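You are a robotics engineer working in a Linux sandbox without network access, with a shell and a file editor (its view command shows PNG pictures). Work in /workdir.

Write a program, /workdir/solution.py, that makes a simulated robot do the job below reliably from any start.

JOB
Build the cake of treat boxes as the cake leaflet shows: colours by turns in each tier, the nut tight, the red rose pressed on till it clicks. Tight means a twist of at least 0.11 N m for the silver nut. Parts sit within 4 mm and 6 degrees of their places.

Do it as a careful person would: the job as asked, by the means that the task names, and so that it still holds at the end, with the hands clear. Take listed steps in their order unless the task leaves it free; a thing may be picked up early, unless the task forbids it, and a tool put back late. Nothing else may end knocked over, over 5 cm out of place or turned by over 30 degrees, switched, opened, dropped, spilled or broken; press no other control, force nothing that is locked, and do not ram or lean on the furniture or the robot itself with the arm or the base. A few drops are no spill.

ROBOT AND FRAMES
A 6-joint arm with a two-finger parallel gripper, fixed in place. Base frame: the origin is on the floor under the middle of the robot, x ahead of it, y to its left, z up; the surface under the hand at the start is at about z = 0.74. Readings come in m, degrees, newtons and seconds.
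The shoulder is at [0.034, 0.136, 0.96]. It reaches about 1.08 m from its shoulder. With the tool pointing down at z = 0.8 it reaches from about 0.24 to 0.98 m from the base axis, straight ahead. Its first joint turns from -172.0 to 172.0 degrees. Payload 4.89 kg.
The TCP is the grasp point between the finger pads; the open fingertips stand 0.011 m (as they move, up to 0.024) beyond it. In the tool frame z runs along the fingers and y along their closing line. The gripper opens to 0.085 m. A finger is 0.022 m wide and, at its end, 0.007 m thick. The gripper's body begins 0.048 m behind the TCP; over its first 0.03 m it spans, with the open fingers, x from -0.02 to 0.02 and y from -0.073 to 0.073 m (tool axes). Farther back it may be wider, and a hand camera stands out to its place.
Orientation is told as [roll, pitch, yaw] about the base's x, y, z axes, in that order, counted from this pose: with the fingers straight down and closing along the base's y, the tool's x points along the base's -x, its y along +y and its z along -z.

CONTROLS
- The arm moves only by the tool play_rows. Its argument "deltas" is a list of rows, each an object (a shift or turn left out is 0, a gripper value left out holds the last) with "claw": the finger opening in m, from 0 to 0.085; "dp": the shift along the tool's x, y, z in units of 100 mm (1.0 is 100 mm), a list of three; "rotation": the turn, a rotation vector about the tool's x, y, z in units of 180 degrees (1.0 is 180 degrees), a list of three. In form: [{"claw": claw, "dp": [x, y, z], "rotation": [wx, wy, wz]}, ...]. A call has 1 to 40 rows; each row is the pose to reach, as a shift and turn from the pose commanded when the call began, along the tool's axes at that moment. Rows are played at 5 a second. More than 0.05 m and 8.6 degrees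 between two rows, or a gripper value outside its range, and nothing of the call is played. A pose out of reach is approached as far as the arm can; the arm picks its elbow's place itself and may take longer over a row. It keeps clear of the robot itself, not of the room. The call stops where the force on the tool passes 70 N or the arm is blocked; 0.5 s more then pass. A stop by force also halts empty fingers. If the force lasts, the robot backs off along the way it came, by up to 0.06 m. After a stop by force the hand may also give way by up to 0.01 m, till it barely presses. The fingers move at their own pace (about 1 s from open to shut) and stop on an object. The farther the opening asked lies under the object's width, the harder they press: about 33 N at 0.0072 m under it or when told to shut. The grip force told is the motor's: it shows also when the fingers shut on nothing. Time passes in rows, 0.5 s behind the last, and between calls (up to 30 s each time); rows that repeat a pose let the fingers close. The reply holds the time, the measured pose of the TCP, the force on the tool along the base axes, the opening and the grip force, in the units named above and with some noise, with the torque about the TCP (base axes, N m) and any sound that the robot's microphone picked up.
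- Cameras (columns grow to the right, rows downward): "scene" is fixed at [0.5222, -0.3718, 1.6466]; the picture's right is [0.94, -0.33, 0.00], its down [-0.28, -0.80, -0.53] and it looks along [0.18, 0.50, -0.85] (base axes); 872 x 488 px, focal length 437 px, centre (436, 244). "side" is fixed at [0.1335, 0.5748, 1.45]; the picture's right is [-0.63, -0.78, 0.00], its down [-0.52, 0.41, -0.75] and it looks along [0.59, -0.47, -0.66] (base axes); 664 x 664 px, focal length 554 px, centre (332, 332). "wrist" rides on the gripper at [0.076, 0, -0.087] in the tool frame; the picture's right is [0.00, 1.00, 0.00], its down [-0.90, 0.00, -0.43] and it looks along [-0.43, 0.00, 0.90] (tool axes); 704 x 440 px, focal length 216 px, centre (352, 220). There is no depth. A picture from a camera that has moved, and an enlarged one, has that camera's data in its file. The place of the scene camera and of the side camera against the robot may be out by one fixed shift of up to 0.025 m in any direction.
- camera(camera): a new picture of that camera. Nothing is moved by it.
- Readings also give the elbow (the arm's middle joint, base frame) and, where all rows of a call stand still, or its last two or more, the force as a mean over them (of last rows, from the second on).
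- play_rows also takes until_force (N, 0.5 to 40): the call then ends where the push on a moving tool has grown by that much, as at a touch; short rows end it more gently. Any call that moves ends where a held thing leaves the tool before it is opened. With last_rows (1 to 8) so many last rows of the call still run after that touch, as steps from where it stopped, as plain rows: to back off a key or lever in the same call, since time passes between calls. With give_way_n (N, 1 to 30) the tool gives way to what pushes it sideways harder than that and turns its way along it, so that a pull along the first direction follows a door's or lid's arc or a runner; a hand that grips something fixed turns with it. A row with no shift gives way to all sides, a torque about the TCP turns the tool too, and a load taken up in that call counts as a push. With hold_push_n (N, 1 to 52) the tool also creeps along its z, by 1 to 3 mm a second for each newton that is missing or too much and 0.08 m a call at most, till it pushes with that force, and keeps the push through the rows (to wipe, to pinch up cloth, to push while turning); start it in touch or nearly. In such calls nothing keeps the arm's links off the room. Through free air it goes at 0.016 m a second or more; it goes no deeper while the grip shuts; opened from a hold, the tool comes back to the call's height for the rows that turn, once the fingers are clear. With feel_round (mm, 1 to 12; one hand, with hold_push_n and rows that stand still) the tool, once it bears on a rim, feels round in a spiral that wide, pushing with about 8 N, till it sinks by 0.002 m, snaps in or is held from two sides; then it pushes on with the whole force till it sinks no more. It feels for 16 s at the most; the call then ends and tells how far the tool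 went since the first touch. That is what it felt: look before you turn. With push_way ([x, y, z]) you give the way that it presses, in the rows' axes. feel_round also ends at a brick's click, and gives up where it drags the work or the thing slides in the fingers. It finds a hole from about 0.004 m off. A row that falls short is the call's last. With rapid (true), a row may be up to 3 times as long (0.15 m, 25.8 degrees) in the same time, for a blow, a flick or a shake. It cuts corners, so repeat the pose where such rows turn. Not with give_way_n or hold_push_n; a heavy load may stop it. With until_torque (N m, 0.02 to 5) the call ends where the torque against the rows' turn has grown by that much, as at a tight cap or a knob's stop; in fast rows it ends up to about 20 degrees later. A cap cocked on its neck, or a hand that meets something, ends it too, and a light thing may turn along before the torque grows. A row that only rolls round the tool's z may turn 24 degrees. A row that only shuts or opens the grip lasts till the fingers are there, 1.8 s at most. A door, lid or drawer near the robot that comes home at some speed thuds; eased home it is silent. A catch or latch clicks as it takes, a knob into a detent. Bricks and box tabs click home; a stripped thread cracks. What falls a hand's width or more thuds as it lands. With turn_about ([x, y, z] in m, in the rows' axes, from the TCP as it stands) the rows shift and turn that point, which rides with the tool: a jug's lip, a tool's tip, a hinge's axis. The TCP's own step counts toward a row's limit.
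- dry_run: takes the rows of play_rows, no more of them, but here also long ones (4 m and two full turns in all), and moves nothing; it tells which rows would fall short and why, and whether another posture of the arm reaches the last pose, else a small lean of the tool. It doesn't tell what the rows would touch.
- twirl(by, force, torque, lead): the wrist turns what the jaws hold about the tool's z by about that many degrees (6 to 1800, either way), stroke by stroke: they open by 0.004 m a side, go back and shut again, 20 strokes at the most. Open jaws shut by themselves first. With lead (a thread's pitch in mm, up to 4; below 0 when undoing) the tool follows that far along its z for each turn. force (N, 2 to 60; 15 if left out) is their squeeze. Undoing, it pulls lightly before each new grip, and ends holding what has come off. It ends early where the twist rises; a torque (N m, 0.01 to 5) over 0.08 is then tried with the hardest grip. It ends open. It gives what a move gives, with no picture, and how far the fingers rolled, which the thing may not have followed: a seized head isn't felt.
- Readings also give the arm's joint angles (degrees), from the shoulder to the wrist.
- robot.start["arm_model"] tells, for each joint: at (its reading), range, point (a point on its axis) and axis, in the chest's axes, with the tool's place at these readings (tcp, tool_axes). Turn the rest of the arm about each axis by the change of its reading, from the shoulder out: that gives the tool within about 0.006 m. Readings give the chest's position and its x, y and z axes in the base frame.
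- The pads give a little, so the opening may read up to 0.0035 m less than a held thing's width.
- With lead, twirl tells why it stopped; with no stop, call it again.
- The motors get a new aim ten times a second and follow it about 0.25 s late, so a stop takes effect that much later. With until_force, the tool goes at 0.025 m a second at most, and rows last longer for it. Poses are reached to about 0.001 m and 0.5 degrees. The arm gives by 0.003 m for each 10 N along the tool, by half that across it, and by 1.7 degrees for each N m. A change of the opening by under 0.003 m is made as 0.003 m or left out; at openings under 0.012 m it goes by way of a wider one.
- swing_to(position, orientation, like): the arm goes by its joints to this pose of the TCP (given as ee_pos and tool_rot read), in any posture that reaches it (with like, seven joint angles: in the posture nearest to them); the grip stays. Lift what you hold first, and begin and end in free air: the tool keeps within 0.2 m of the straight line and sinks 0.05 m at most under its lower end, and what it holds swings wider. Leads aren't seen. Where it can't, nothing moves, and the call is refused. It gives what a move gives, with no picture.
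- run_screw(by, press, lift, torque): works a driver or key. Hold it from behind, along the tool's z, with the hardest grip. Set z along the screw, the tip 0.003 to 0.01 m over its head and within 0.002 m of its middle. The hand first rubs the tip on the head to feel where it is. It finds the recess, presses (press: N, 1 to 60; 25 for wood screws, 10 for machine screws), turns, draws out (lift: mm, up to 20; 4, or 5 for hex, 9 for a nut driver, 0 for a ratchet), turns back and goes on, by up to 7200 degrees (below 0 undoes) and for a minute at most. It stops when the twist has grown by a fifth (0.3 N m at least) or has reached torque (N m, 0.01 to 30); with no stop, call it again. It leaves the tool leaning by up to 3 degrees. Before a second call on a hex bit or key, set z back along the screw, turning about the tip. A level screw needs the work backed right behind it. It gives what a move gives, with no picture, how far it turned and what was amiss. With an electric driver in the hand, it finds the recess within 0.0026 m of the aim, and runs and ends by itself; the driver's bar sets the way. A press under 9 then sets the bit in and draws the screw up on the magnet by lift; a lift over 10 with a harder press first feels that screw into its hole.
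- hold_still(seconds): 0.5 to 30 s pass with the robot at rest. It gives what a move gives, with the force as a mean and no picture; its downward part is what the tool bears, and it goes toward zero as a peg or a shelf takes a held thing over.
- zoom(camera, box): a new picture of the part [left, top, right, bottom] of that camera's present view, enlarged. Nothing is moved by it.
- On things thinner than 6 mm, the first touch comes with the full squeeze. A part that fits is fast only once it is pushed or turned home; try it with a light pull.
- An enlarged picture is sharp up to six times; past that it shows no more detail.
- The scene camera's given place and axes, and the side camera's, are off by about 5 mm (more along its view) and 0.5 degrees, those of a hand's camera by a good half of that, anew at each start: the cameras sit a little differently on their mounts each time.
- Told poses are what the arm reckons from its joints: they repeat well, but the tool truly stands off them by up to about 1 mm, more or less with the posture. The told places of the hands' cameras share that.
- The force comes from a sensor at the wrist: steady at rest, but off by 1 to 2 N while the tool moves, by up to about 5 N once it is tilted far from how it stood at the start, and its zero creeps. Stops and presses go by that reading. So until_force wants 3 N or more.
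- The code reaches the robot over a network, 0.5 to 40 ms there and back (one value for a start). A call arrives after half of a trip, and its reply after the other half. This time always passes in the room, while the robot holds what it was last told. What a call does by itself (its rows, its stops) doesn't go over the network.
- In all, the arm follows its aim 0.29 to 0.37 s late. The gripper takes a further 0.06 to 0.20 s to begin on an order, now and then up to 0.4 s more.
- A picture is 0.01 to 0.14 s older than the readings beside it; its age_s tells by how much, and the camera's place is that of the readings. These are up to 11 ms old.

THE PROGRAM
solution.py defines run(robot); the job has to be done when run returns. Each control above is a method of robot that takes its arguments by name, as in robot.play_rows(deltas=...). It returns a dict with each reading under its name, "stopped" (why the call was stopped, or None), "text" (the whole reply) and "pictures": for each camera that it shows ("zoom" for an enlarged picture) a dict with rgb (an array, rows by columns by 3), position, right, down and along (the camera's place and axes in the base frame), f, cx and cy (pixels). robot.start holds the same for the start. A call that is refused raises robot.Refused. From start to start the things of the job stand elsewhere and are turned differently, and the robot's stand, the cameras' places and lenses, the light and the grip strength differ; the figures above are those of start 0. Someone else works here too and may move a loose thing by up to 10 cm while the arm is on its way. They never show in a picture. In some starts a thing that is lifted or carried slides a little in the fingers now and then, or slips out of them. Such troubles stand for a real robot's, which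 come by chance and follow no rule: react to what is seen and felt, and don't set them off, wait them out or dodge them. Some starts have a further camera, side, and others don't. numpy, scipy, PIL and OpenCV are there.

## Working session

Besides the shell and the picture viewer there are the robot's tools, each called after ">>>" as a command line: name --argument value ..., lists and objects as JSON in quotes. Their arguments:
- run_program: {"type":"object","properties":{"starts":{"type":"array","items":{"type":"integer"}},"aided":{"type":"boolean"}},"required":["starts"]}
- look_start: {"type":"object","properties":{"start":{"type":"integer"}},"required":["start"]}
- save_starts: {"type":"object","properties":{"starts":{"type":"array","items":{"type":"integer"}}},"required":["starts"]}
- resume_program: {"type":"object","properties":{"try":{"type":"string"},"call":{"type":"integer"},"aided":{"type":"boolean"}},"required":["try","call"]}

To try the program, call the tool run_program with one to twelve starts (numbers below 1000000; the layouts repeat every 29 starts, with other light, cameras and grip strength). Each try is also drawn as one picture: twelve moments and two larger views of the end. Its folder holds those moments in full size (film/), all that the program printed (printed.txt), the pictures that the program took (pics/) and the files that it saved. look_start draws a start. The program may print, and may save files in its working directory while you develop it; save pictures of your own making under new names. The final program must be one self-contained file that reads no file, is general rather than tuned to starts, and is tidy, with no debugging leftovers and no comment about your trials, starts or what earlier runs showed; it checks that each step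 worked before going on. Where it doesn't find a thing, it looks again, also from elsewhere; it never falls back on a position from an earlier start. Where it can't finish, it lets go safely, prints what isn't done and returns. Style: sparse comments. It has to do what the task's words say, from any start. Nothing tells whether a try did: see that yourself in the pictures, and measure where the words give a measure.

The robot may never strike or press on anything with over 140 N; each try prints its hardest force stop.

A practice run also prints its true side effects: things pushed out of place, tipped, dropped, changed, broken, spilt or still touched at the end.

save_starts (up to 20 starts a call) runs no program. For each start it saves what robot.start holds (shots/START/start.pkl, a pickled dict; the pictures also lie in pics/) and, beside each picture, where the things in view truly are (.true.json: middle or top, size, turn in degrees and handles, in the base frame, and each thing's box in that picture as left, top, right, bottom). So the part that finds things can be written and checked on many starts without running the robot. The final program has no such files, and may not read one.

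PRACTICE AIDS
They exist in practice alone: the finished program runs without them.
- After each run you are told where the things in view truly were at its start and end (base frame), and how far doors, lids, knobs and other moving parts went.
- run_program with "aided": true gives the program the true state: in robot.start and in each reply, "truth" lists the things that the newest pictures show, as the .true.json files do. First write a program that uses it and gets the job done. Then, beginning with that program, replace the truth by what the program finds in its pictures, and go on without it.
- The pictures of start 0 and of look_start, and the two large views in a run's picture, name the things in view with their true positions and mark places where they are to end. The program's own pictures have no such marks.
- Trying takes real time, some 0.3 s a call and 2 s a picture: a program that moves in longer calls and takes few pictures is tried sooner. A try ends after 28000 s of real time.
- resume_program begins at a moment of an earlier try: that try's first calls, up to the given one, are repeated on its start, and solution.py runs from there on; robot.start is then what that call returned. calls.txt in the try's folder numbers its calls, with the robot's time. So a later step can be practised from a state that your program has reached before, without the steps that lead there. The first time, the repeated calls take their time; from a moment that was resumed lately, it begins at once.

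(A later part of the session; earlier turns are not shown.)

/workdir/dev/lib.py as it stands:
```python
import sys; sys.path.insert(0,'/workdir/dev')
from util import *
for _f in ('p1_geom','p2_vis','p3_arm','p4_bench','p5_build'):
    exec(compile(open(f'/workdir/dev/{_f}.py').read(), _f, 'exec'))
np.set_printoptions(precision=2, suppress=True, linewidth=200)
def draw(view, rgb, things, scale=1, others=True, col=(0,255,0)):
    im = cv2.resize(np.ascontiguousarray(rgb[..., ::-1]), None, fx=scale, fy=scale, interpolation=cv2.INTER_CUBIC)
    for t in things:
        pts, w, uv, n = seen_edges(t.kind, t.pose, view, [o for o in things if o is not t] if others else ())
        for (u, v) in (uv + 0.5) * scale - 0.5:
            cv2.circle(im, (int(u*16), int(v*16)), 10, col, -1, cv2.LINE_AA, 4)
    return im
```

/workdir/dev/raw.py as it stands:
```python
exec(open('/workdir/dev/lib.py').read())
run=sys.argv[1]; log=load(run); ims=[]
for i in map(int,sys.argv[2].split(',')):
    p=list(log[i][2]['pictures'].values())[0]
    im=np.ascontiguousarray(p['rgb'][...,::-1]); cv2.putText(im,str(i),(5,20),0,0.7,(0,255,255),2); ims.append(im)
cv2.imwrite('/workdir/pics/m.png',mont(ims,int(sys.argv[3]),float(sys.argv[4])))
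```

```bash
cd /workdir && for s in 62 63 67; do echo == $s; cut -c1-130 runs/020_start$s/out.txt | sed 's/>, <.*/>/' | head -75; done
```

```text
== 62
[18 25s] seen [696.22  80.26 750.77]
[22 36s] survey [696.16  80.25 749.44] [ 0.49 -0.32] [0.84 0.48] [0.91 1.02] missing [] odd [] doubtful [<column [ 752.6 -160.7  7
[24 69s] spot False 0.96 [<silver nut [490.3  96.4 749.5] yaw 1 tilt 0 s 0.96>
[24 69s] collar 0.12
[26 73s] spot False 0.92 [<silver nut [490.2  96.7 751.5] yaw 3 tilt 1 s 0.92>]
[26 73s] collar 0.15
[28 77s] gripped False 0.0236 [0.9 1.9 1. ] lean 45
[30 79s] inspect [ 0.22  0.17 -0.24] [-0.24 -0.11  0.22] 0.99
[30 79s] set aside <silver nut [597.2 -26.7 761.2] yaw 90 tilt 90 s 1.00>
[38 99s] spot False 0.61 [<silver nut [605.7 -34.8 746.7] yaw -1 tilt 44 s 0.61>]
[38 99s] collar 0.74
[40 104s] spot True 0.61 [<silver nut [596.4 -21.  752.5] yaw 46 tilt 63 s 0.61>
[40 104s] collar 0.62
[42 110s] spot False 0.53 [<silver nut [604.5 -30.7 763.6] yaw 135 tilt 117 s 0.56>]
[42 110s] collar 0.61
[44 114s] gripped False 0.0228 [0.1 0.5 1.2] lean 28
[46 116s] inspect [ 0.53 -0.23 -0.97] [ 0.98 14.09  0.43] 0.63
[46 116s] set aside <silver nut [617.2 -26.7 749.4] yaw -30 tilt 0 s 1.00>
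[51 127s] FLIPPED [<silver nut [616.9 -26.9 765.6] yaw 134 tilt 180 s 1.00>]
[63 145s] SEEN [<silver nut [609.7 -24.1 747.5] yaw 2 tilt 2 s 0.75>] [<column [ 405.  -313.4  758.4] yaw 0 tilt 90 s 0.74>
[65 178s] spot False 0.93 [<silver nut [609.7 -24.2 749.4] yaw -0 tilt 0 s 0.93>]
[65 178s] collar 0.77
[67 183s] spot True 0.81 [<silver nut [610.1 -24.2 760.4] yaw -134 tilt 178 s 0.82>
[67 183s] collar 0.67
[69 189s] spot False 0.75 [<silver nut [609.9 -24.1 749.5] yaw 1 tilt 0 s 0.77>]
[69 189s] collar 0.50
[71 194s] gripped False 0.0236 [1.  0.3 1.1] lean 45
[73 196s] inspect [-0.28  0.29  0.14] [ 0.23  0.   -0.02] 0.96
Trying again: there is no room to put the silver nut down.
Trying again: there is no room to put the silver nut down.
Trying again: there is no room to put the silver nut down.
[82 286s] stand [ 0.14 -0.28] 0.69
[90 306s] spot False 0.84 [<small cream box [555.9 -73.2 749.6] yaw 20 tilt 0 s 0.84>]
[90 306s] spot False 0.93 [<small green box [644.1 -93.4 749.4] yaw 6 tilt 0 s 0.93>]
[90 306s] spot False 0.70 [<red rose [554.5  32.8 749.9] yaw -2 tilt 0 s 0.70>]
[90 306s] hunt 0 [<silver nut [591.5  -6.6 749.1] yaw -0 tilt 0 s 0.78>] [<silver nut [633.5  31.4 749.5] yaw -0 tilt 0 s 0.40>
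[92 339s] spot False 0.92 [<silver nut [591.2  -6.3 749.4] yaw -75 tilt 0 s 0.92>]
[92 339s] collar 0.81
[94 344s] spot True 0.85 [<silver nut [591.5  -6.4 760.5] yaw -104 tilt 178 s 0.85>
[94 344s] collar 0.72
[96 351s] spot False 0.49 [<silver nut [591.5  -6.3 760.8] yaw 1 tilt 178 s 0.76>]
[96 351s] collar 0.63
[98 355s] gripped False 0.0232 [-0.4 -4.   4.6] lean 46
[100 357s] inspect [-1.15  0.57 -0.04] [-0.18  0.48 -0.06] 0.94
[100 357s] set aside <silver nut [517.2  -6.7 761.2] yaw 180 tilt 90 s 1.00>
[102 364s] inspect [-0.04  0.03 -0.19] [-0.4   0.94 -0.02] 0.84
[109 379s] spot False 0.35 [<silver nut [522.7 -14.  749.4] yaw 1 tilt 0 s 0.35>]
[109 379s] collar 0.54
[111 384s] spot True 0.00 [<silver nut [523.1 -20.7 761.2] yaw -168 tilt 60 s 0.59>]
[113 390s] spot False 0.42 [<silver nut [415.6 -92.1 749.4] yaw -2 tilt 0 s 0.42>
[113 390s] collar 0.20
[115 393s] spot False 0.38 [<silver nut [434.6 -67.5 747. ] yaw -2 tilt 22 s 0.38>
[115 393s] collar 0.24
[117 397s] spot True 0.00 [<silver nut [430.2 -59.1 748.4] yaw 90 tilt 65 s 0.50>
[119 408s] spot False 0.18 [<silver nut [633.   33.  749.4] yaw -20 tilt 4 s 0.18>
[121 413s] spot True 0.00 [<silver nut [633.   33.  749.4] yaw -20 tilt 4 s 0.18>
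[123 419s] spot False 0.18 [<silver nut [630.8  34.1 749.5] yaw -19 tilt 0 s 0.18>]
[125 422s] spot False 0.08 [<silver nut [622.4  42.5 749.4] yaw -1 tilt 0 s 0.08>
[127 428s] spot False 0.25 [<silver nut [673.4   2.6 750.3] yaw -8 tilt 6 s 0.25>
[129 433s] spot True 0.00 [<silver nut [673.4   2.6 750.3] yaw -8 tilt 6 s 0.25>
[131 439s] spot False 0.25 [<silver nut [673.4   2.8 750.3] yaw -7 tilt 6 s 0.25>]
[133 442s] spot False 0.23 [<silver nut [672.8   2.4 750.3] yaw -9 tilt 6 s 0.23>
[135 446s] spot True 0.00 [<silver nut [672.8   2.4 750.3] yaw -9 tilt 6 s 0.23>
[137 450s] spot False -0.00 [<silver nut [ 633.  -105.4  811. ] yaw -108 tilt 90 s -0.00>]
[139 453s] spot False -0.00 [<silver nut [ 634.1 -108.8  811. ] yaw -111 tilt 90 s -0.00>]
[141 455s] spot False -0.00 [<silver nut [ 632.9 -105.3  811. ] yaw -108 tilt 90 s -0.00>]
Trying again: no silver nut could be found and picked up.
[144 465s] spot False 0.93 [<red rose [554.5  33.9 747.5] yaw -5 tilt 3 s 0.93>]
[146 469s] spot False 0.92 [<red rose [554.9  33.5 750.3] yaw -94 tilt 3 s 0.94>]
[148 474s] gripped False 0.0308 [1.4 0.8 0.5] lean 42
[150 476s] inspect [-0.16 -0.74 -0.  ] [-1.01  0.17  0.77] 1.0
[150 476s] set aside <red rose [557.2  33.3 763.6] yaw -0 tilt 90 s 1.00>
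[157 497s] spot False 0.83 [<red rose [578.9  14.  763.7] yaw 151 tilt 90 s 0.83>]
[159 501s] spot True 0.84 [<red rose [578.8  14.3 763.5] yaw 150 tilt 90 s 0.84>]
[161 509s] spot False 0.86 [<red rose [578.6  14.4 763.6] yaw 151 tilt 90 s 0.86>]
== 63
[18 26s] seen [797.97  30.5  750.17]
[22 36s] survey [797.94  30.5  749.54] [ 0.59 -0.37] [0.94 0.43] [0.91 1.02] missing [] odd [] doubtful [<column [ 854.9 -164.3  7
[24 69s] spot False 0.98 [<silver nut [590.9  43.6 749.6] yaw -91 tilt 0 s 0.98>
[24 69s] collar 0.10
[26 73s] spot False 0.91 [<silver nut [590.7  43.8 749.9] yaw -95 tilt 0 s 0.91>]
[26 73s] collar 0.10
[28 77s] gripped False 0.0236 [ 2.4 -2.   0.1] lean 45
[30 79s] inspect [-0.8  -0.28 -0.05] [ 0.1  -0.11 -0.16] 1.01
[30 79s] set aside <silver nut [618.9  23.5 761.3] yaw -150 tilt 90 s 1.00>
[37 94s] spot False 0.42 [<silver nut [620.4  21.6 749.1] yaw -0 tilt 46 s 0.42>]
[37 94s] collar 0.51
[39 99s] spot True 0.00 [<silver nut [616.6  17.1 751.4] yaw 121 tilt 60 s 0.57>]
[41 104s] spot False 0.41 [<silver nut [614.2  17.7 747.4] yaw 3 tilt 47 s 0.41>]
[41 104s] collar 0.61
[43 107s] spot False 0.50 [<silver nut [624.1  13.9 757. ] yaw 143 tilt 133 s 0.50>]
[43 107s] collar 0.59
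[45 111s] spot True 0.48 [<silver nut [617.7  21.6 747.1] yaw 81 tilt 45 s 0.56>
[45 111s] collar 0.60
[45 111s] SETUP FAILED list index out of range
[45 111s] FLIPPED []
[57 132s] SEEN [<silver nut [616.1  20.5 752.2] yaw 77 tilt 50 s 0.57>] [<small green box [892.8 225.7 762.3] yaw 111 tilt 90 s 0.
[59 166s] spot False 0.64 [<silver nut [615.9  21.3 756.6] yaw -11 tilt 50 s 0.64>]
[59 166s] collar 0.68
[61 170s] spot True 0.55 [<silver nut [613.7  19.9 758.1] yaw 95 tilt 59 s 0.55>]
[61 170s] collar 0.58
[64 181s] spot False 0.36 [<silver nut [626.6  20.6 765.2] yaw -178 tilt 120 s 0.42>]
[64 181s] collar 0.56
[66 184s] spot False 0.61 [<silver nut [629.   17.  745.6] yaw 0 tilt 47 s 0.61>]
[66 184s] collar 0.79
[68 189s] spot True 0.57 [<silver nut [633.4  17.6 755.3] yaw -99 tilt 72 s 0.57>]
[68 189s] collar 0.61
[68 189s] no grasp <silver nut [620.4  18.3 764.2] yaw -3 tilt 108 s 0.57>
[70 194s] spot False 0.61 [<silver nut [620.2  18.4 764.2] yaw -0 tilt 108 s 0.61>]
[70 194s] collar 0.75
[72 199s] spot True 0.00 [<silver nut [619.9  18.2 764.2] yaw 2 tilt 108 s 0.62>
[74 205s] spot False 0.48 [<silver nut [619.4  19.8 764.2] yaw -2 tilt 108 s 0.48>]
[74 205s] collar 0.42
[76 207s] spot False 0.72 [<silver nut [633.   19.2 759.8] yaw 177 tilt 72 s 0.72>]
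[76 207s] collar 0.75
[78 212s] spot True 0.65 [<silver nut [632.3  17.6 758.2] yaw -104 tilt 60 s 0.66>]
[78 212s] collar 0.73
[80 218s] spot False 0.34 [<silver nut [620.6  20.4 765.1] yaw -11 tilt 119 s 0.52>]
[80 218s] collar 0.60
[82 221s] spot False 0.57 [<silver nut [619.7  20.6 763.3] yaw -10 tilt 111 s 0.57>]
[82 221s] collar 0.60
[84 226s] spot True 0.54 [<silver nut [631.8  17.5 757.1] yaw -106 tilt 60 s 0.56>
[84 226s] collar 0.62
[86 232s] spot False 0.33 [<silver nut [619.9  20.6 765.3] yaw -15 tilt 120 s 0.46>]
[86 232s] collar 0.55
[88 235s] spot False 0.60 [<silver nut [620.1  20.5 761.8] yaw -6 tilt 111 s 0.60>]
[88 235s] collar 0.68
[90 240s] spot True 0.64 [<silver nut [632.   15.8 755.6] yaw -114 tilt 60 s 0.64>]
[90 240s] collar 0.73
[92 245s] spot False 0.36 [<silver nut [621.   20.4 765.2] yaw -23 tilt 120 s 0.48>]
[92 245s] collar 0.59
Trying again: no silver nut could be found and picked up.
[99 260s] stand [0.06 0.01] 0.8
[111 279s] stock missing [] odd [<silver nut [768.2 250.5 744.1] yaw -153 tilt 62 s 0.49>] doubtful [<column [ 854.2 -164.9  758.3
[113 315s] spot False 0.00 []
[115 317s] spot False 0.00 []
[117 320s] spot False 0.00 []
[119 323s] spot False 0.62 [<silver nut [632.3  16.9 757.7] yaw 178 tilt 56 s 0.62>]
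[119 323s] collar 0.69
[121 328s] spot True 0.56 [<silver nut [616.7  19.2 755.7] yaw 90 tilt 45 s 0.56>]
[121 328s] collar 0.71
[123 335s] spot False 0.44 [<silver nut [626.9  19.8 765.6] yaw 176 tilt 135 s 0.48>]
[123 335s] collar 0.56
[126 346s] spot False 0.53 [<silver nut [622.7  19.1 749.5] yaw 0 tilt 0 s 0.53>]
[126 346s] collar 0.59
[128 350s] spot True 0.60 [<silver nut [633.9  20.2 754.2] yaw -79 tilt 72 s 0.60>
[128 350s] collar 0.71
[128 350s] no grasp <silver nut [620.4  20.6 764.1] yaw 1 tilt 108 s 0.60>
[130 355s] spot False 0.63 [<silver nut [620.   20.3 764.1] yaw -3 tilt 108 s 0.63>]
[130 355s] collar 0.69
[132 360s] spot True 0.60 [<silver nut [615.2  20.5 755.7] yaw 83 tilt 45 s 0.63>]
== 67
[18 28s] seen [847.9  -20.34 751.18]
[22 38s] survey [847.86 -20.35 750.03] [ 0.64 -0.42] [0.99 0.37] [0.88 1.02] missing [] odd [<red rose [ 660.9 -105.4  750.3] yaw 
[24 71s] spot False 0.90 [<silver nut [633.9  29.1 748.9] yaw 178 tilt 49 s 0.90>
[24 71s] collar 0.10
[26 76s] spot True 0.85 [<silver nut [634.3  29.  746. ] yaw -95 tilt 48 s 0.85>
[26 76s] collar 0.25
[28 81s] spot False 0.86 [<silver nut [634.3  29.1 746.8] yaw -2 tilt 48 s 0.86>]
[28 81s] collar 0.19
[30 86s] gripped False 0.0229 [-0.2  0.2 -0.2] lean 3
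[32 88s] inspect [-0.22 -0.21  0.07] [ 0.   -0.22 -0.01] 0.95
[32 88s] SETUP FAILED there is no room to put the silver nut down
[32 88s] FLIPPED []
[44 120s] SEEN [<silver nut [635.4  29.  747.1] yaw -93 tilt 53 s 0.79>] [<column [ 556.9 -418.5  757. ] yaw 2 tilt 93 s 0.53>
[46 154s] spot False 0.92 [<silver nut [635.3  29.4 747.7] yaw -180 tilt 53 s 0.92>
[46 154s] collar 0.14
[48 158s] spot True 0.86 [<silver nut [635.5  29.4 747.5] yaw -180 tilt 53 s 0.88>
[48 158s] collar 0.26
[50 165s] spot False 0.91 [<silver nut [635.5  29.6 747.6] yaw -180 tilt 53 s 0.91>]
[50 165s] collar 0.23
[52 169s] gripped False 0.0229 [-1.4 -0.5 -0.3] lean 28
[54 171s] inspect [ 0.21 -0.07  0.01] [ 0.55 -0.1  -0.22] 0.93
[54 171s] set aside <silver nut [668.9 -27.4 750. ] yaw 150 tilt 0 s 1.00>
[56 176s] inspect [-0.    0.01 -0.09] [ 0.08 -0.17  0.16] 1.01
[62 186s] spot False 0.99 [<silver nut [669.1 -27.8 750. ] yaw -0 tilt 0 s 0.99>]
[62 186s] collar 0.14
[64 188s] spot False 0.92 [<silver nut [669.1 -27.7 750. ] yaw -142 tilt 0 s 0.95>]
[64 188s] collar 0.16
[66 192s] gripped True 0.0237 [-0.2  0.3 -0.1] lean 0
[68 194s] inspect [-0.32  0.03  0.08] [ 0.36 -0.09 -0.  ] 0.95
[68 194s] FETCHED <silver nut [669.2 -28.1 770. ] yaw -143 tilt 0 s 1.00>
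[68 194s] set aside <silver nut [668.9 -27.4 750. ] yaw -150 tilt 0 s 1.00>
[70 197s] inspect [ 0.    0.07 -0.05] [ 0.2  -0.16 -0.04] 0.94
[76 207s] spot False 0.88 [<red rose [ 662.1 -107.3  751.2] yaw 170 tilt 4 s 0.88>]
[78 211s] spot False 0.90 [<red rose [ 659.9 -105.7  750. ] yaw 2 tilt 0 s 0.90>]
[80 217s] gripped False 0.0307 [1.5 1.6 1.5] lean 45
[82 219s] inspect [ 0.11 -0.92 -0.03] [-0.04  0.5  -0.34] 1.0
[82 219s] set aside <red rose [ 668.9 -107.4  764.2] yaw -30 tilt 90 s 1.00>
[89 235s] spot False 0.94 [<red rose [ 692.2 -124.3  764.2] yaw 150 tilt 90 s 0.94>]
[91 240s] spot True 0.93 [<red rose [ 692.2 -124.5  764.3] yaw -121 tilt 90 s 0.93>
[91 240s] no grasp <red rose [ 692.2 -124.5  764.3] yaw 149 tilt 90 s 0.93>
[93 249s] spot False 0.95 [<red rose [ 692.1 -124.2  764.2] yaw 150 tilt 90 s 0.95>]
[95 254s] spot True 0.94 [<red rose [ 692.1 -124.4  764.3] yaw 149 tilt 90 s 0.94>
[95 254s] no grasp <red rose [ 692.1 -124.4  764.3] yaw 149 tilt 90 s 0.94>
[97 262s] spot False 0.95 [<red rose [ 692.1 -124.4  764.2] yaw 150 tilt 90 s 0.95>]
[99 267s] spot True 0.95 [<red rose [ 692.2 -124.4  764.2] yaw 149 tilt 90 s 0.95>
[99 267s] no grasp <red rose [ 692.2 -124.4  764.2] yaw 149 tilt 90 s 0.95>
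[99 267s] FLIPPED [<red rose [ 692.2 -124.4  764.2] yaw 149 tilt 90 s 0.95>]
[111 290s] SEEN [<red rose [ 692.2 -124.7  764.2] yaw 151 tilt 90 s 0.75>] [<column [ 894.  -283.5  758.6] yaw -82 tilt 90 s 0.40>
[113 324s] spot False 0.93 [<red rose [ 692.3 -124.3  764.2] yaw 150 tilt 90 s 0.93>]
[115 329s] spot True 0.93 [<red rose [ 692.5 -124.4  764. ] yaw -120 tilt 90 s 0.93>
[117 337s] spot False 0.93 [<red rose [ 692.5 -124.3  764.4] yaw 150 tilt 90 s 0.93>]
[119 342s] gripped False 0.0303 [-2.6  0.4  0.2] lean 45
[121 344s] inspect [ 0.01 -1.46 -0.02] [-1.64 -0.47  0.07] 0.99
[121 344s] set aside <red rose [ 668.9 -107.4  750. ] yaw 180 tilt 0 s 1.00>
[123 350s] inspect [-0.02 -0.07  0.05] [0.11 0.23 0.3 ] 1.01
[129 360s] spot False 0.96 [<red rose [ 669. -108.  750.] yaw 0 tilt 0 s 0.96>]
[131 363s] spot False 0.92 [<red rose [ 668.9 -108.4  752.2] yaw -3 tilt 1 s 0.92>]
[133 368s] gripped True 0.03 [-0.8  0.6  0.3] lean 1
[135 370s] inspect [ 0.14 -0.32 -0.23] [-0.47  0.76  0.67] 0.98
[135 370s] FETCHED <red rose [ 669.  -108.7  772.6] yaw 160 tilt 2 s 1.00>
[135 370s] set aside <red rose [ 668.9 -107.4  750. ] yaw 150 tilt 0 s 1.00>
[137 373s] inspect [-0.06  0.01 -0.12] [-0.22  0.02  0.26] 0.98
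[141 379s] end, cpu 246
```

```bash
cd /workdir && python3 dev/raw.py 020_start63 30,37,39,43,45,64,66,68 2 0.7 && cp pics/m.png pics/m1.png && python3 dev/raw.py 020_start62 38,40,42,69,102,109,111,96 2 0.7 && python3 -c "
import cv2,numpy as np
cv2.imwrite('/workdir/pics/m.png',np.hstack([cv2.imread('/workdir/pics/m1.png'),cv2.imread('/workdir/pics/m.png')]))"
```

```text
(no output)
```

View /workdir/pics/m.png

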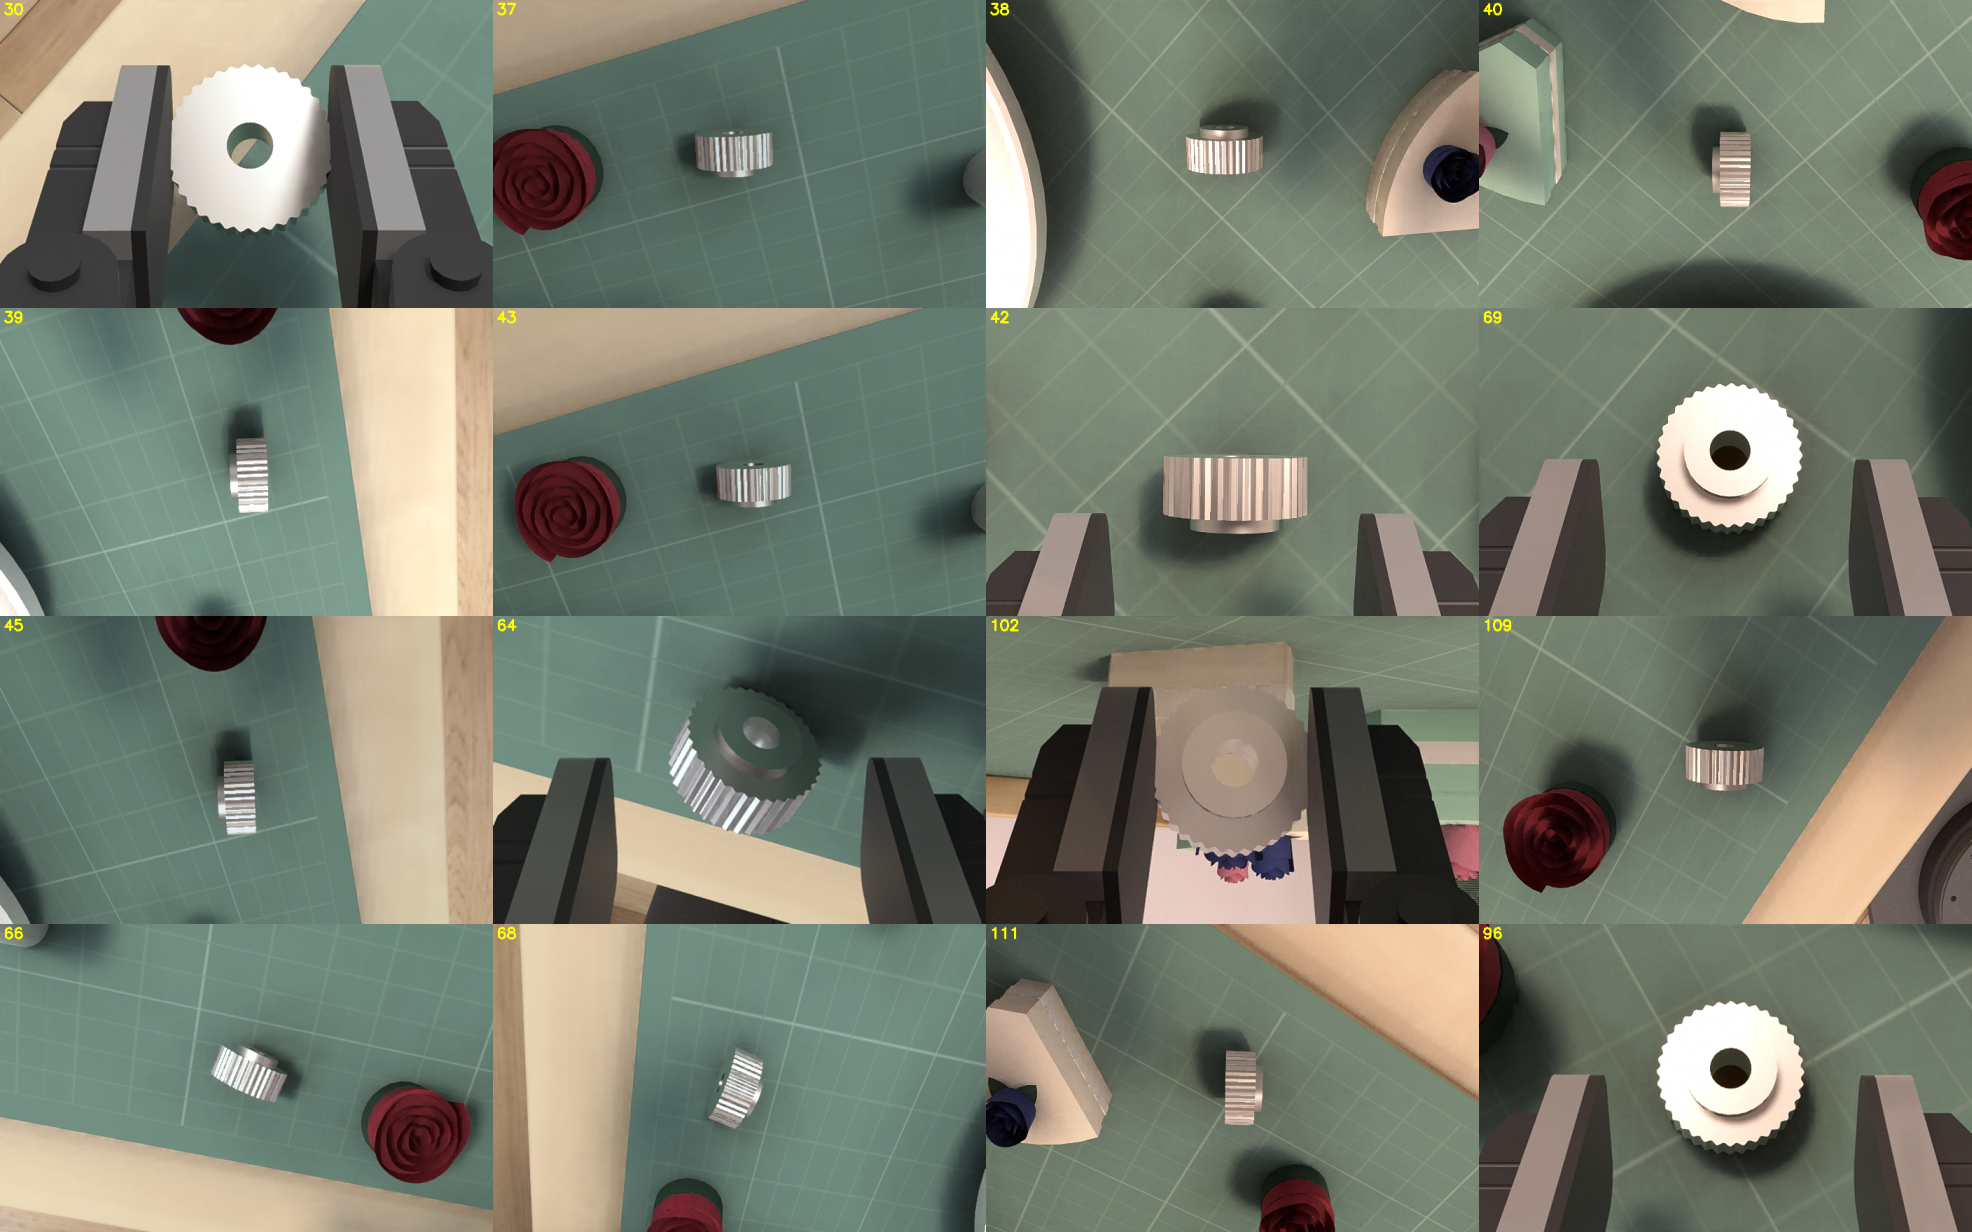

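```bash
cd /workdir && wc -l dev/p*.py dev/hook.py && cat dev/mk.sh && cat dev/p1_geom.py
```

```text
   259 dev/p1_geom.py
   354 dev/p2_vis.py
   137 dev/p3_arm.py
   146 dev/p4_bench.py
    79 dev/p4_old.py
   566 dev/p5_build.py
   312 dev/p5_old.py
   507 dev/p5_v14.py
    40 dev/hook.py
  2400 total
cd /workdir && cat dev/p1_geom.py dev/p2_vis.py dev/p3_arm.py dev/p4_bench.py dev/p5_build.py $1 dev/hook.py > solution.py && python3 -c "import solution"
"""Builds the two-tier cake of treat boxes that the leaflet shows.

Parts are found and measured by fitting their edges to pictures of the hand camera.
Poses are 4 x 4 matrices in the base frame; lengths are in m, angles in radians.
"""
import collections
import copy
import functools
import itertools

import cv2
import numpy as np
from numpy.linalg import inv, norm
from scipy.spatial.transform import Rotation

MM = 0.001
DEG = np.pi / 180
X, Y, Z = np.eye(3)


# ---------------------------------------------------------------- poses

def rot(vector):
    return Rotation.from_rotvec(vector).as_matrix()


def rotvec(matrix):
    return Rotation.from_matrix(matrix).as_rotvec()


def frame(p=(0, 0, 0), R=np.eye(3)):
    T = np.eye(4)
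    T[:3, :3], T[:3, 3] = R, p
    return T


def apply(T, points):
    return points @ T[:3, :3].T + T[:3, 3]


def shifted(T, by):
    return frame(T[:3, 3] + by, T[:3, :3])


def wrap(angle):
    return (angle + np.pi) % (2 * np.pi) - np.pi


def flat(angle):
    return np.array([np.cos(angle), np.sin(angle), 0.0])


def swing(axis):
    """The smallest turn that takes the vertical to this axis, as a rotation vector."""
    across = np.array([-axis[1], axis[0], 0.0])
    return across * np.arctan2(norm(across), axis[2]) / norm(across) if norm(across) > 1e-9 else np.pi * X * (axis[2] < 0)


def tilt(T):
    return norm(swing(T[:3, 2]))


def yaw(T):
    level = rot(-swing(T[:3, 2])) @ T[:3, :3]
    return np.arctan2(level[1, 0], level[0, 0])


def apart(A, B):
    return norm(A[:2, 3] - B[:2, 3])


# ---------------------------------------------------------------- shapes

class Prism:
    """A convex prism along z, with sample points on the edges that show in a picture."""

    def __init__(self, outline, low, high, top=0.0, bottom=0.0, sides=0.0, rings=(), creases=True, hollow=None):
        self.hollow = hollow  # the radius and the floor's height of a dish
        side = np.roll(outline, -1, 0) - outline
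        length = norm(side, axis=1)
        along = np.c_[side / length[:, None], np.zeros(len(side))]
        count = len(outline)
        self.normals = np.vstack([np.cross(along, Z), -Z, Z])
        self.offsets = np.r_[(self.normals[:count, :2] * outline).sum(1), -low, high]
        self.corners = np.vstack([np.c_[outline, np.full(count, z)] for z in (low, high)])
        ends = np.r_[0, np.cumsum(length)]
        step = np.clip(ends[-1] / 70, 1.6 * MM, 4.5 * MM)
        rows = []  # point, tangent, the two faces, sharp, weight
        for s in np.arange(step / 2, ends[-1], step):
            k = np.searchsorted(ends, s) - 1
            at = outline[k] + along[k, :2] * (s - ends[k])
            rows += [[*at, low, *along[k], k, count, creases, bottom],
                     [*at, high, *along[k], k, count + 1, creases, top]]
        for k, z in itertools.product(range(count), np.arange(low + step / 2, high, step)):
            rows.append([*outline[k], z, *Z, k, (k - 1) % count, along[k] @ along[k - 1] < 0.9, sides])
        for radius, upper in rings:
            for a in np.linspace(0, 2 * np.pi, int(np.clip(radius / MM * 1.5, 24, 120)), endpoint=False):
                rows.append([*(radius * flat(a) + Z * (high if upper else low)), *flat(a + np.pi / 2),
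                             count + upper, count + upper, 1, 1.0])
        self.samples = np.array([row for row in rows if row[9] > 0], float).reshape(-1, 10)

    def edges(self, eye):
        s = self.samples
        height = self.normals @ eye - self.offsets
        a, b = height[s[:, 6].astype(int)], height[s[:, 7].astype(int)]
        return s[np.where(s[:, 8] > 0, np.maximum(a, b) > 0.07 * norm(eye), a * b < 0)]

    def hides(self, points, eye):
        start = points @ self.normals.T - self.offsets + 0.5 * MM
        rate = (eye - points) @ self.normals.T
        cross = -start / np.where(np.abs(rate) < 1e-12, 1e-12, rate)
        return np.where(rate < 0, cross, 0).max(1).clip(0) < np.where(rate >= 0, cross, 1).min(1).clip(None, 1)

    def distance(self, points):
        gap = (points @ self.normals.T - self.offsets).max(1)
        if self.hollow:
            gap = np.maximum(gap, np.minimum(self.hollow[0] - norm(points[:, :2], axis=1), points[:, 2] - self.hollow[1]))
        return gap


def drum(radius, low, high, **drawn):
    angles = np.linspace(0, 2 * np.pi, 96 if radius > 0.03 else 40, endpoint=False)
    return Prism(radius * 1.0005 * np.c_[np.cos(angles), np.sin(angles)], low, high, **drawn)


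def block(x, y, z):
    return Prism(np.array([[x[0], y[0]], [x[1], y[0]], [x[1], y[1]], [x[0], y[1]]]), *z)


class Kind:
    """A kind of part. Its origin is on its underside, below the place where it is gripped."""

    def __init__(self, name, solids, patches, width=0.0, grip=0.0, ledge=0.0, trim=(), count=1, orbit=None):
        self.name, self.solids, self.trim, self.count = name, solids, list(trim), count
        self.width, self.grip = width, grip  # the width gripped and the fingertips' height
        self.ledge = ledge  # the fingers stay above this height
        self.orbit = orbit  # a box's origin is this far from the cake's axis; None for round parts
        self.patches = {colour: np.array(rows, float) for colour, rows in patches.items()}  # point, normal
        self.corners = np.vstack([solid.corners for solid in solids])
        self.surface = np.vstack([self.corners] + [solid.samples[:, :3] for solid in solids])[::2]
        self.height = self.corners[:, 2].max()
        self.middle = (self.corners.min(0) + self.corners.max(0)) / 2
        self.radius = norm(self.corners - self.middle, axis=1).max()
        self.over = frame(self.height * Z, rot(np.pi * X))  # turns the part upside down

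    def edges(self, eye):
        """Points, tangents and weights of the edges seen from eye, in the part's frame."""
        found = []
        for piece in self.solids + self.trim:
            s = piece.edges(eye)
            for other in self.solids:
                if other is not piece and len(s):
                    s = s[~other.hides(s[:, :3], eye)]
            found.append(s)
        s = np.vstack(found)
        return s[:, :3], s[:, 3:6], s[:, 9]

    def hides(self, points, eye):
        return np.any([solid.hides(points, eye) for solid in self.solids], 0)

    def colours(self, eye):
        """For each colour, the points seen from eye that should show it."""
        seen = {}
        for colour, rows in self.patches.items():
            rows = rows[((eye - rows[:, :3]) * rows[:, 3:]).sum(1) > 0.35 * norm(eye)]
            points = rows[:, :3]
            points = points[~self.hides(points, eye)]
            if len(points):
                seen[colour] = points
        return seen

    def distance(self, points):
        return np.min([solid.distance(points) for solid in self.solids], 0)


def face_patch(radius, z, up=1, count=8):
    return [[*(radius * flat(a) + z * Z), *(up * Z)] for a in np.arange(count) * 2 * np.pi / count]


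def wall_patch(radius, *heights):
    return [[*(radius * flat(a) + z * Z), *flat(a)] for a in np.arange(12) * np.pi / 6 for z in heights]


def wedge(name, colour, bloom, slices, outer, high, orbit, handle):
    half = np.pi / slices

    def outline(inset):
        gap, radius, tip = 0.45 * MM + inset, outer - inset, 9.75 * MM + inset
        reach = half - np.arcsin(gap / radius)
        nose = tip * np.tan(half) - gap / np.cos(half)
        arc = [radius * flat(a)[:2] for a in np.linspace(-reach, reach, 15)]
        return np.array([[tip, -nose], *arc, [tip, nose]]) - [orbit, 0]

    body = Prism(outline(0.35 * MM), 0, high - 0.2 * MM, bottom=0.4, sides=0.4)
    lid = Prism(outline(0), high - 5 * MM, high, top=1.0)
    ribbon = Prism(outline(0.1 * MM), 0.3 * high, 0.3 * high + 6 * MM, top=0.3, bottom=0.3)
    ribbon.samples[:, 7] = ribbon.samples[:, 6]
    grid = np.array([[x, y, high - 2.5 * MM] for x in np.arange(-orbit, outer - orbit, outer / 14)
                     for y in np.arange(-5, 6) * outer / 14])
    grid = grid[(grid @ lid.normals[:-2].T - lid.offsets[:-2]).max(1) < -3 * MM]
    skin = [[x, y, high, *Z] for x, y, _ in grid if np.hypot(x, y) > handle + 3 * MM]
    skin += [[x, y, 0, *-Z] for x, y, _ in grid[::2]]
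    for *at, _, face, _, _, _ in lid.samples[::4, [0, 1, 2, 6, 7, 8, 9]]:
        skin += [[*at, z * high, *lid.normals[int(face)]] for z in (0.15, 0.75)]
    marks = face_patch(0.4 * handle, high + 15 * MM, count=5) + wall_patch(handle, high + 7 * MM)
    return Kind(name, [body, lid, drum(handle, high, high + 15 * MM)], {colour: skin, bloom: marks},
                2 * handle, high + 2 * MM, high, [ribbon], slices // 2, orbit)


FLOOR, RIM, ROD_TOP, SMALL_FLOOR = 26 * MM, 32 * MM, 144 * MM, 3 * MM

STAND = Kind("large plate", [drum(88.05 * MM, 22.5 * MM, RIM, top=1.0, bottom=0.3, rings=[(83.95 * MM, True)],
                                  hollow=(83.95 * MM, FLOOR)),
                             drum(3 * MM, FLOOR, ROD_TOP, sides=2.0), drum(60 * MM, 0, 22.5 * MM)],
             {"white": face_patch(70 * MM, RIM, count=16) + face_patch(40 * MM, RIM)})
OUTLINE = Kind("large plate", [drum(88.2 * MM, 22.5 * MM, RIM, top=1.0, bottom=1.0, creases=False)], {})
COLUMN = Kind("column", [drum(9 * MM, 0, 43 * MM, top=1.0, bottom=0.5, sides=0.7,
                              rings=[(3.5 * MM, True), (3.5 * MM, False)])],
              {"white": face_patch(6.2 * MM, 43 * MM) + face_patch(6.2 * MM, 0, -1)
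               + wall_patch(9 * MM, 6 * MM, 16 * MM, 27 * MM, 37 * MM)}, 18 * MM, 27 * MM)
PLATE = Kind("small plate", [drum(56 * MM, 0, 9 * MM, top=1.0, bottom=0.3, rings=[(53.5 * MM, True)],
                                  hollow=(53.5 * MM, SMALL_FLOOR)),
                             drum(9 * MM, 9 * MM, 50 * MM, top=0.7, sides=0.3, rings=[(3.5 * MM, True)])],
             {"white": face_patch(42 * MM, 9 * MM, count=12) + face_patch(42 * MM, 0, -1, 12)
              + face_patch(6.2 * MM, 50 * MM)}, 18 * MM, 30 * MM, 9 * MM)
COLLAR = Kind("collar", [drum(7.4 * MM, 0, 3 * MM, bottom=1.0, sides=1.0)], {})
NUT = Kind("silver nut", [drum(11.8 * MM, 3 * MM, 11 * MM, top=1.0, bottom=0.3, sides=0.2, rings=[(3.4 * MM, True)]),
                          drum(7.4 * MM, 0, 3 * MM, bottom=0.5, rings=[(3.4 * MM, False)])],
           {"steel": face_patch(7.5 * MM, 11 * MM) + face_patch(5.4 * MM, 0, -1)}, 23.6 * MM, 2 * MM)
ROSE = Kind("red rose", [drum(14 * MM, 0, 11 * MM, top=1.0, bottom=1.0, sides=1.0),
                         drum(14.2 * MM, 11 * MM, 28 * MM, top=0.15, sides=0.15)],
            {"red": face_patch(5 * MM, 28 * MM) + face_patch(10 * MM, 28 * MM) + wall_patch(14.2 * MM, 15 * MM, 21 * MM),
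             "leaf": wall_patch(14 * MM, 3 * MM, 6 * MM) + face_patch(9 * MM, 0, -1)}, 30.4 * MM, 3 * MM)
PINK = wedge("large pink box", "pink", "red", 8, 82.3 * MM, 40 * MM, 68 * MM, 9 * MM)
BLUE = wedge("large blue box", "blue", "ivory", 8, 82.3 * MM, 40 * MM, 68 * MM, 9 * MM)
GREEN = wedge("small green box", "green", "coral", 6, 51.8 * MM, 30 * MM, 39 * MM, 8 * MM)
CREAM = wedge("small cream box", "cream", "navy", 6, 51.8 * MM, 30 * MM, 39 * MM, 8 * MM)

# Ranges of log(red / green) and log(blue / green), counted from the mat's colour.
COLOURS = {"mat": (-0.08, 0.05, -0.05, 0.07), "green": (-0.08, 0.09, -0.07, 0.05), "blue": (0.05, 0.22, 0.25, 0.55),
           "pink": (0.28, 0.75, 0.12, 0.28), "cream": (0.18, 0.33, -0.08, 0.06), "white": (0.1, 0.3, 0.02, 0.17),
           "ivory": (0.15, 0.45, -0.2, 0.17), "steel": (0.09, 0.4, -0.06, 0.18), "red": (0.8, 3.0, 0.0, 0.7),
           "coral": (0.5, 1.5, 0.05, 0.5), "navy": (-0.05, 0.35, 0.33, 1.5), "leaf": (-0.8, 0.0, -0.35, 0.02)}


class Thing:
    def __init__(self, kind, pose, score=1.0):
        self.kind, self.pose, self.score = kind, pose, score

    @property
    def middle(self):
        return apply(self.pose, self.kind.middle)

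    @property
    def corners(self):
        return apply(self.pose, self.kind.corners)

    def distance(self, points):
        return self.kind.distance(apply(inv(self.pose), points))
```

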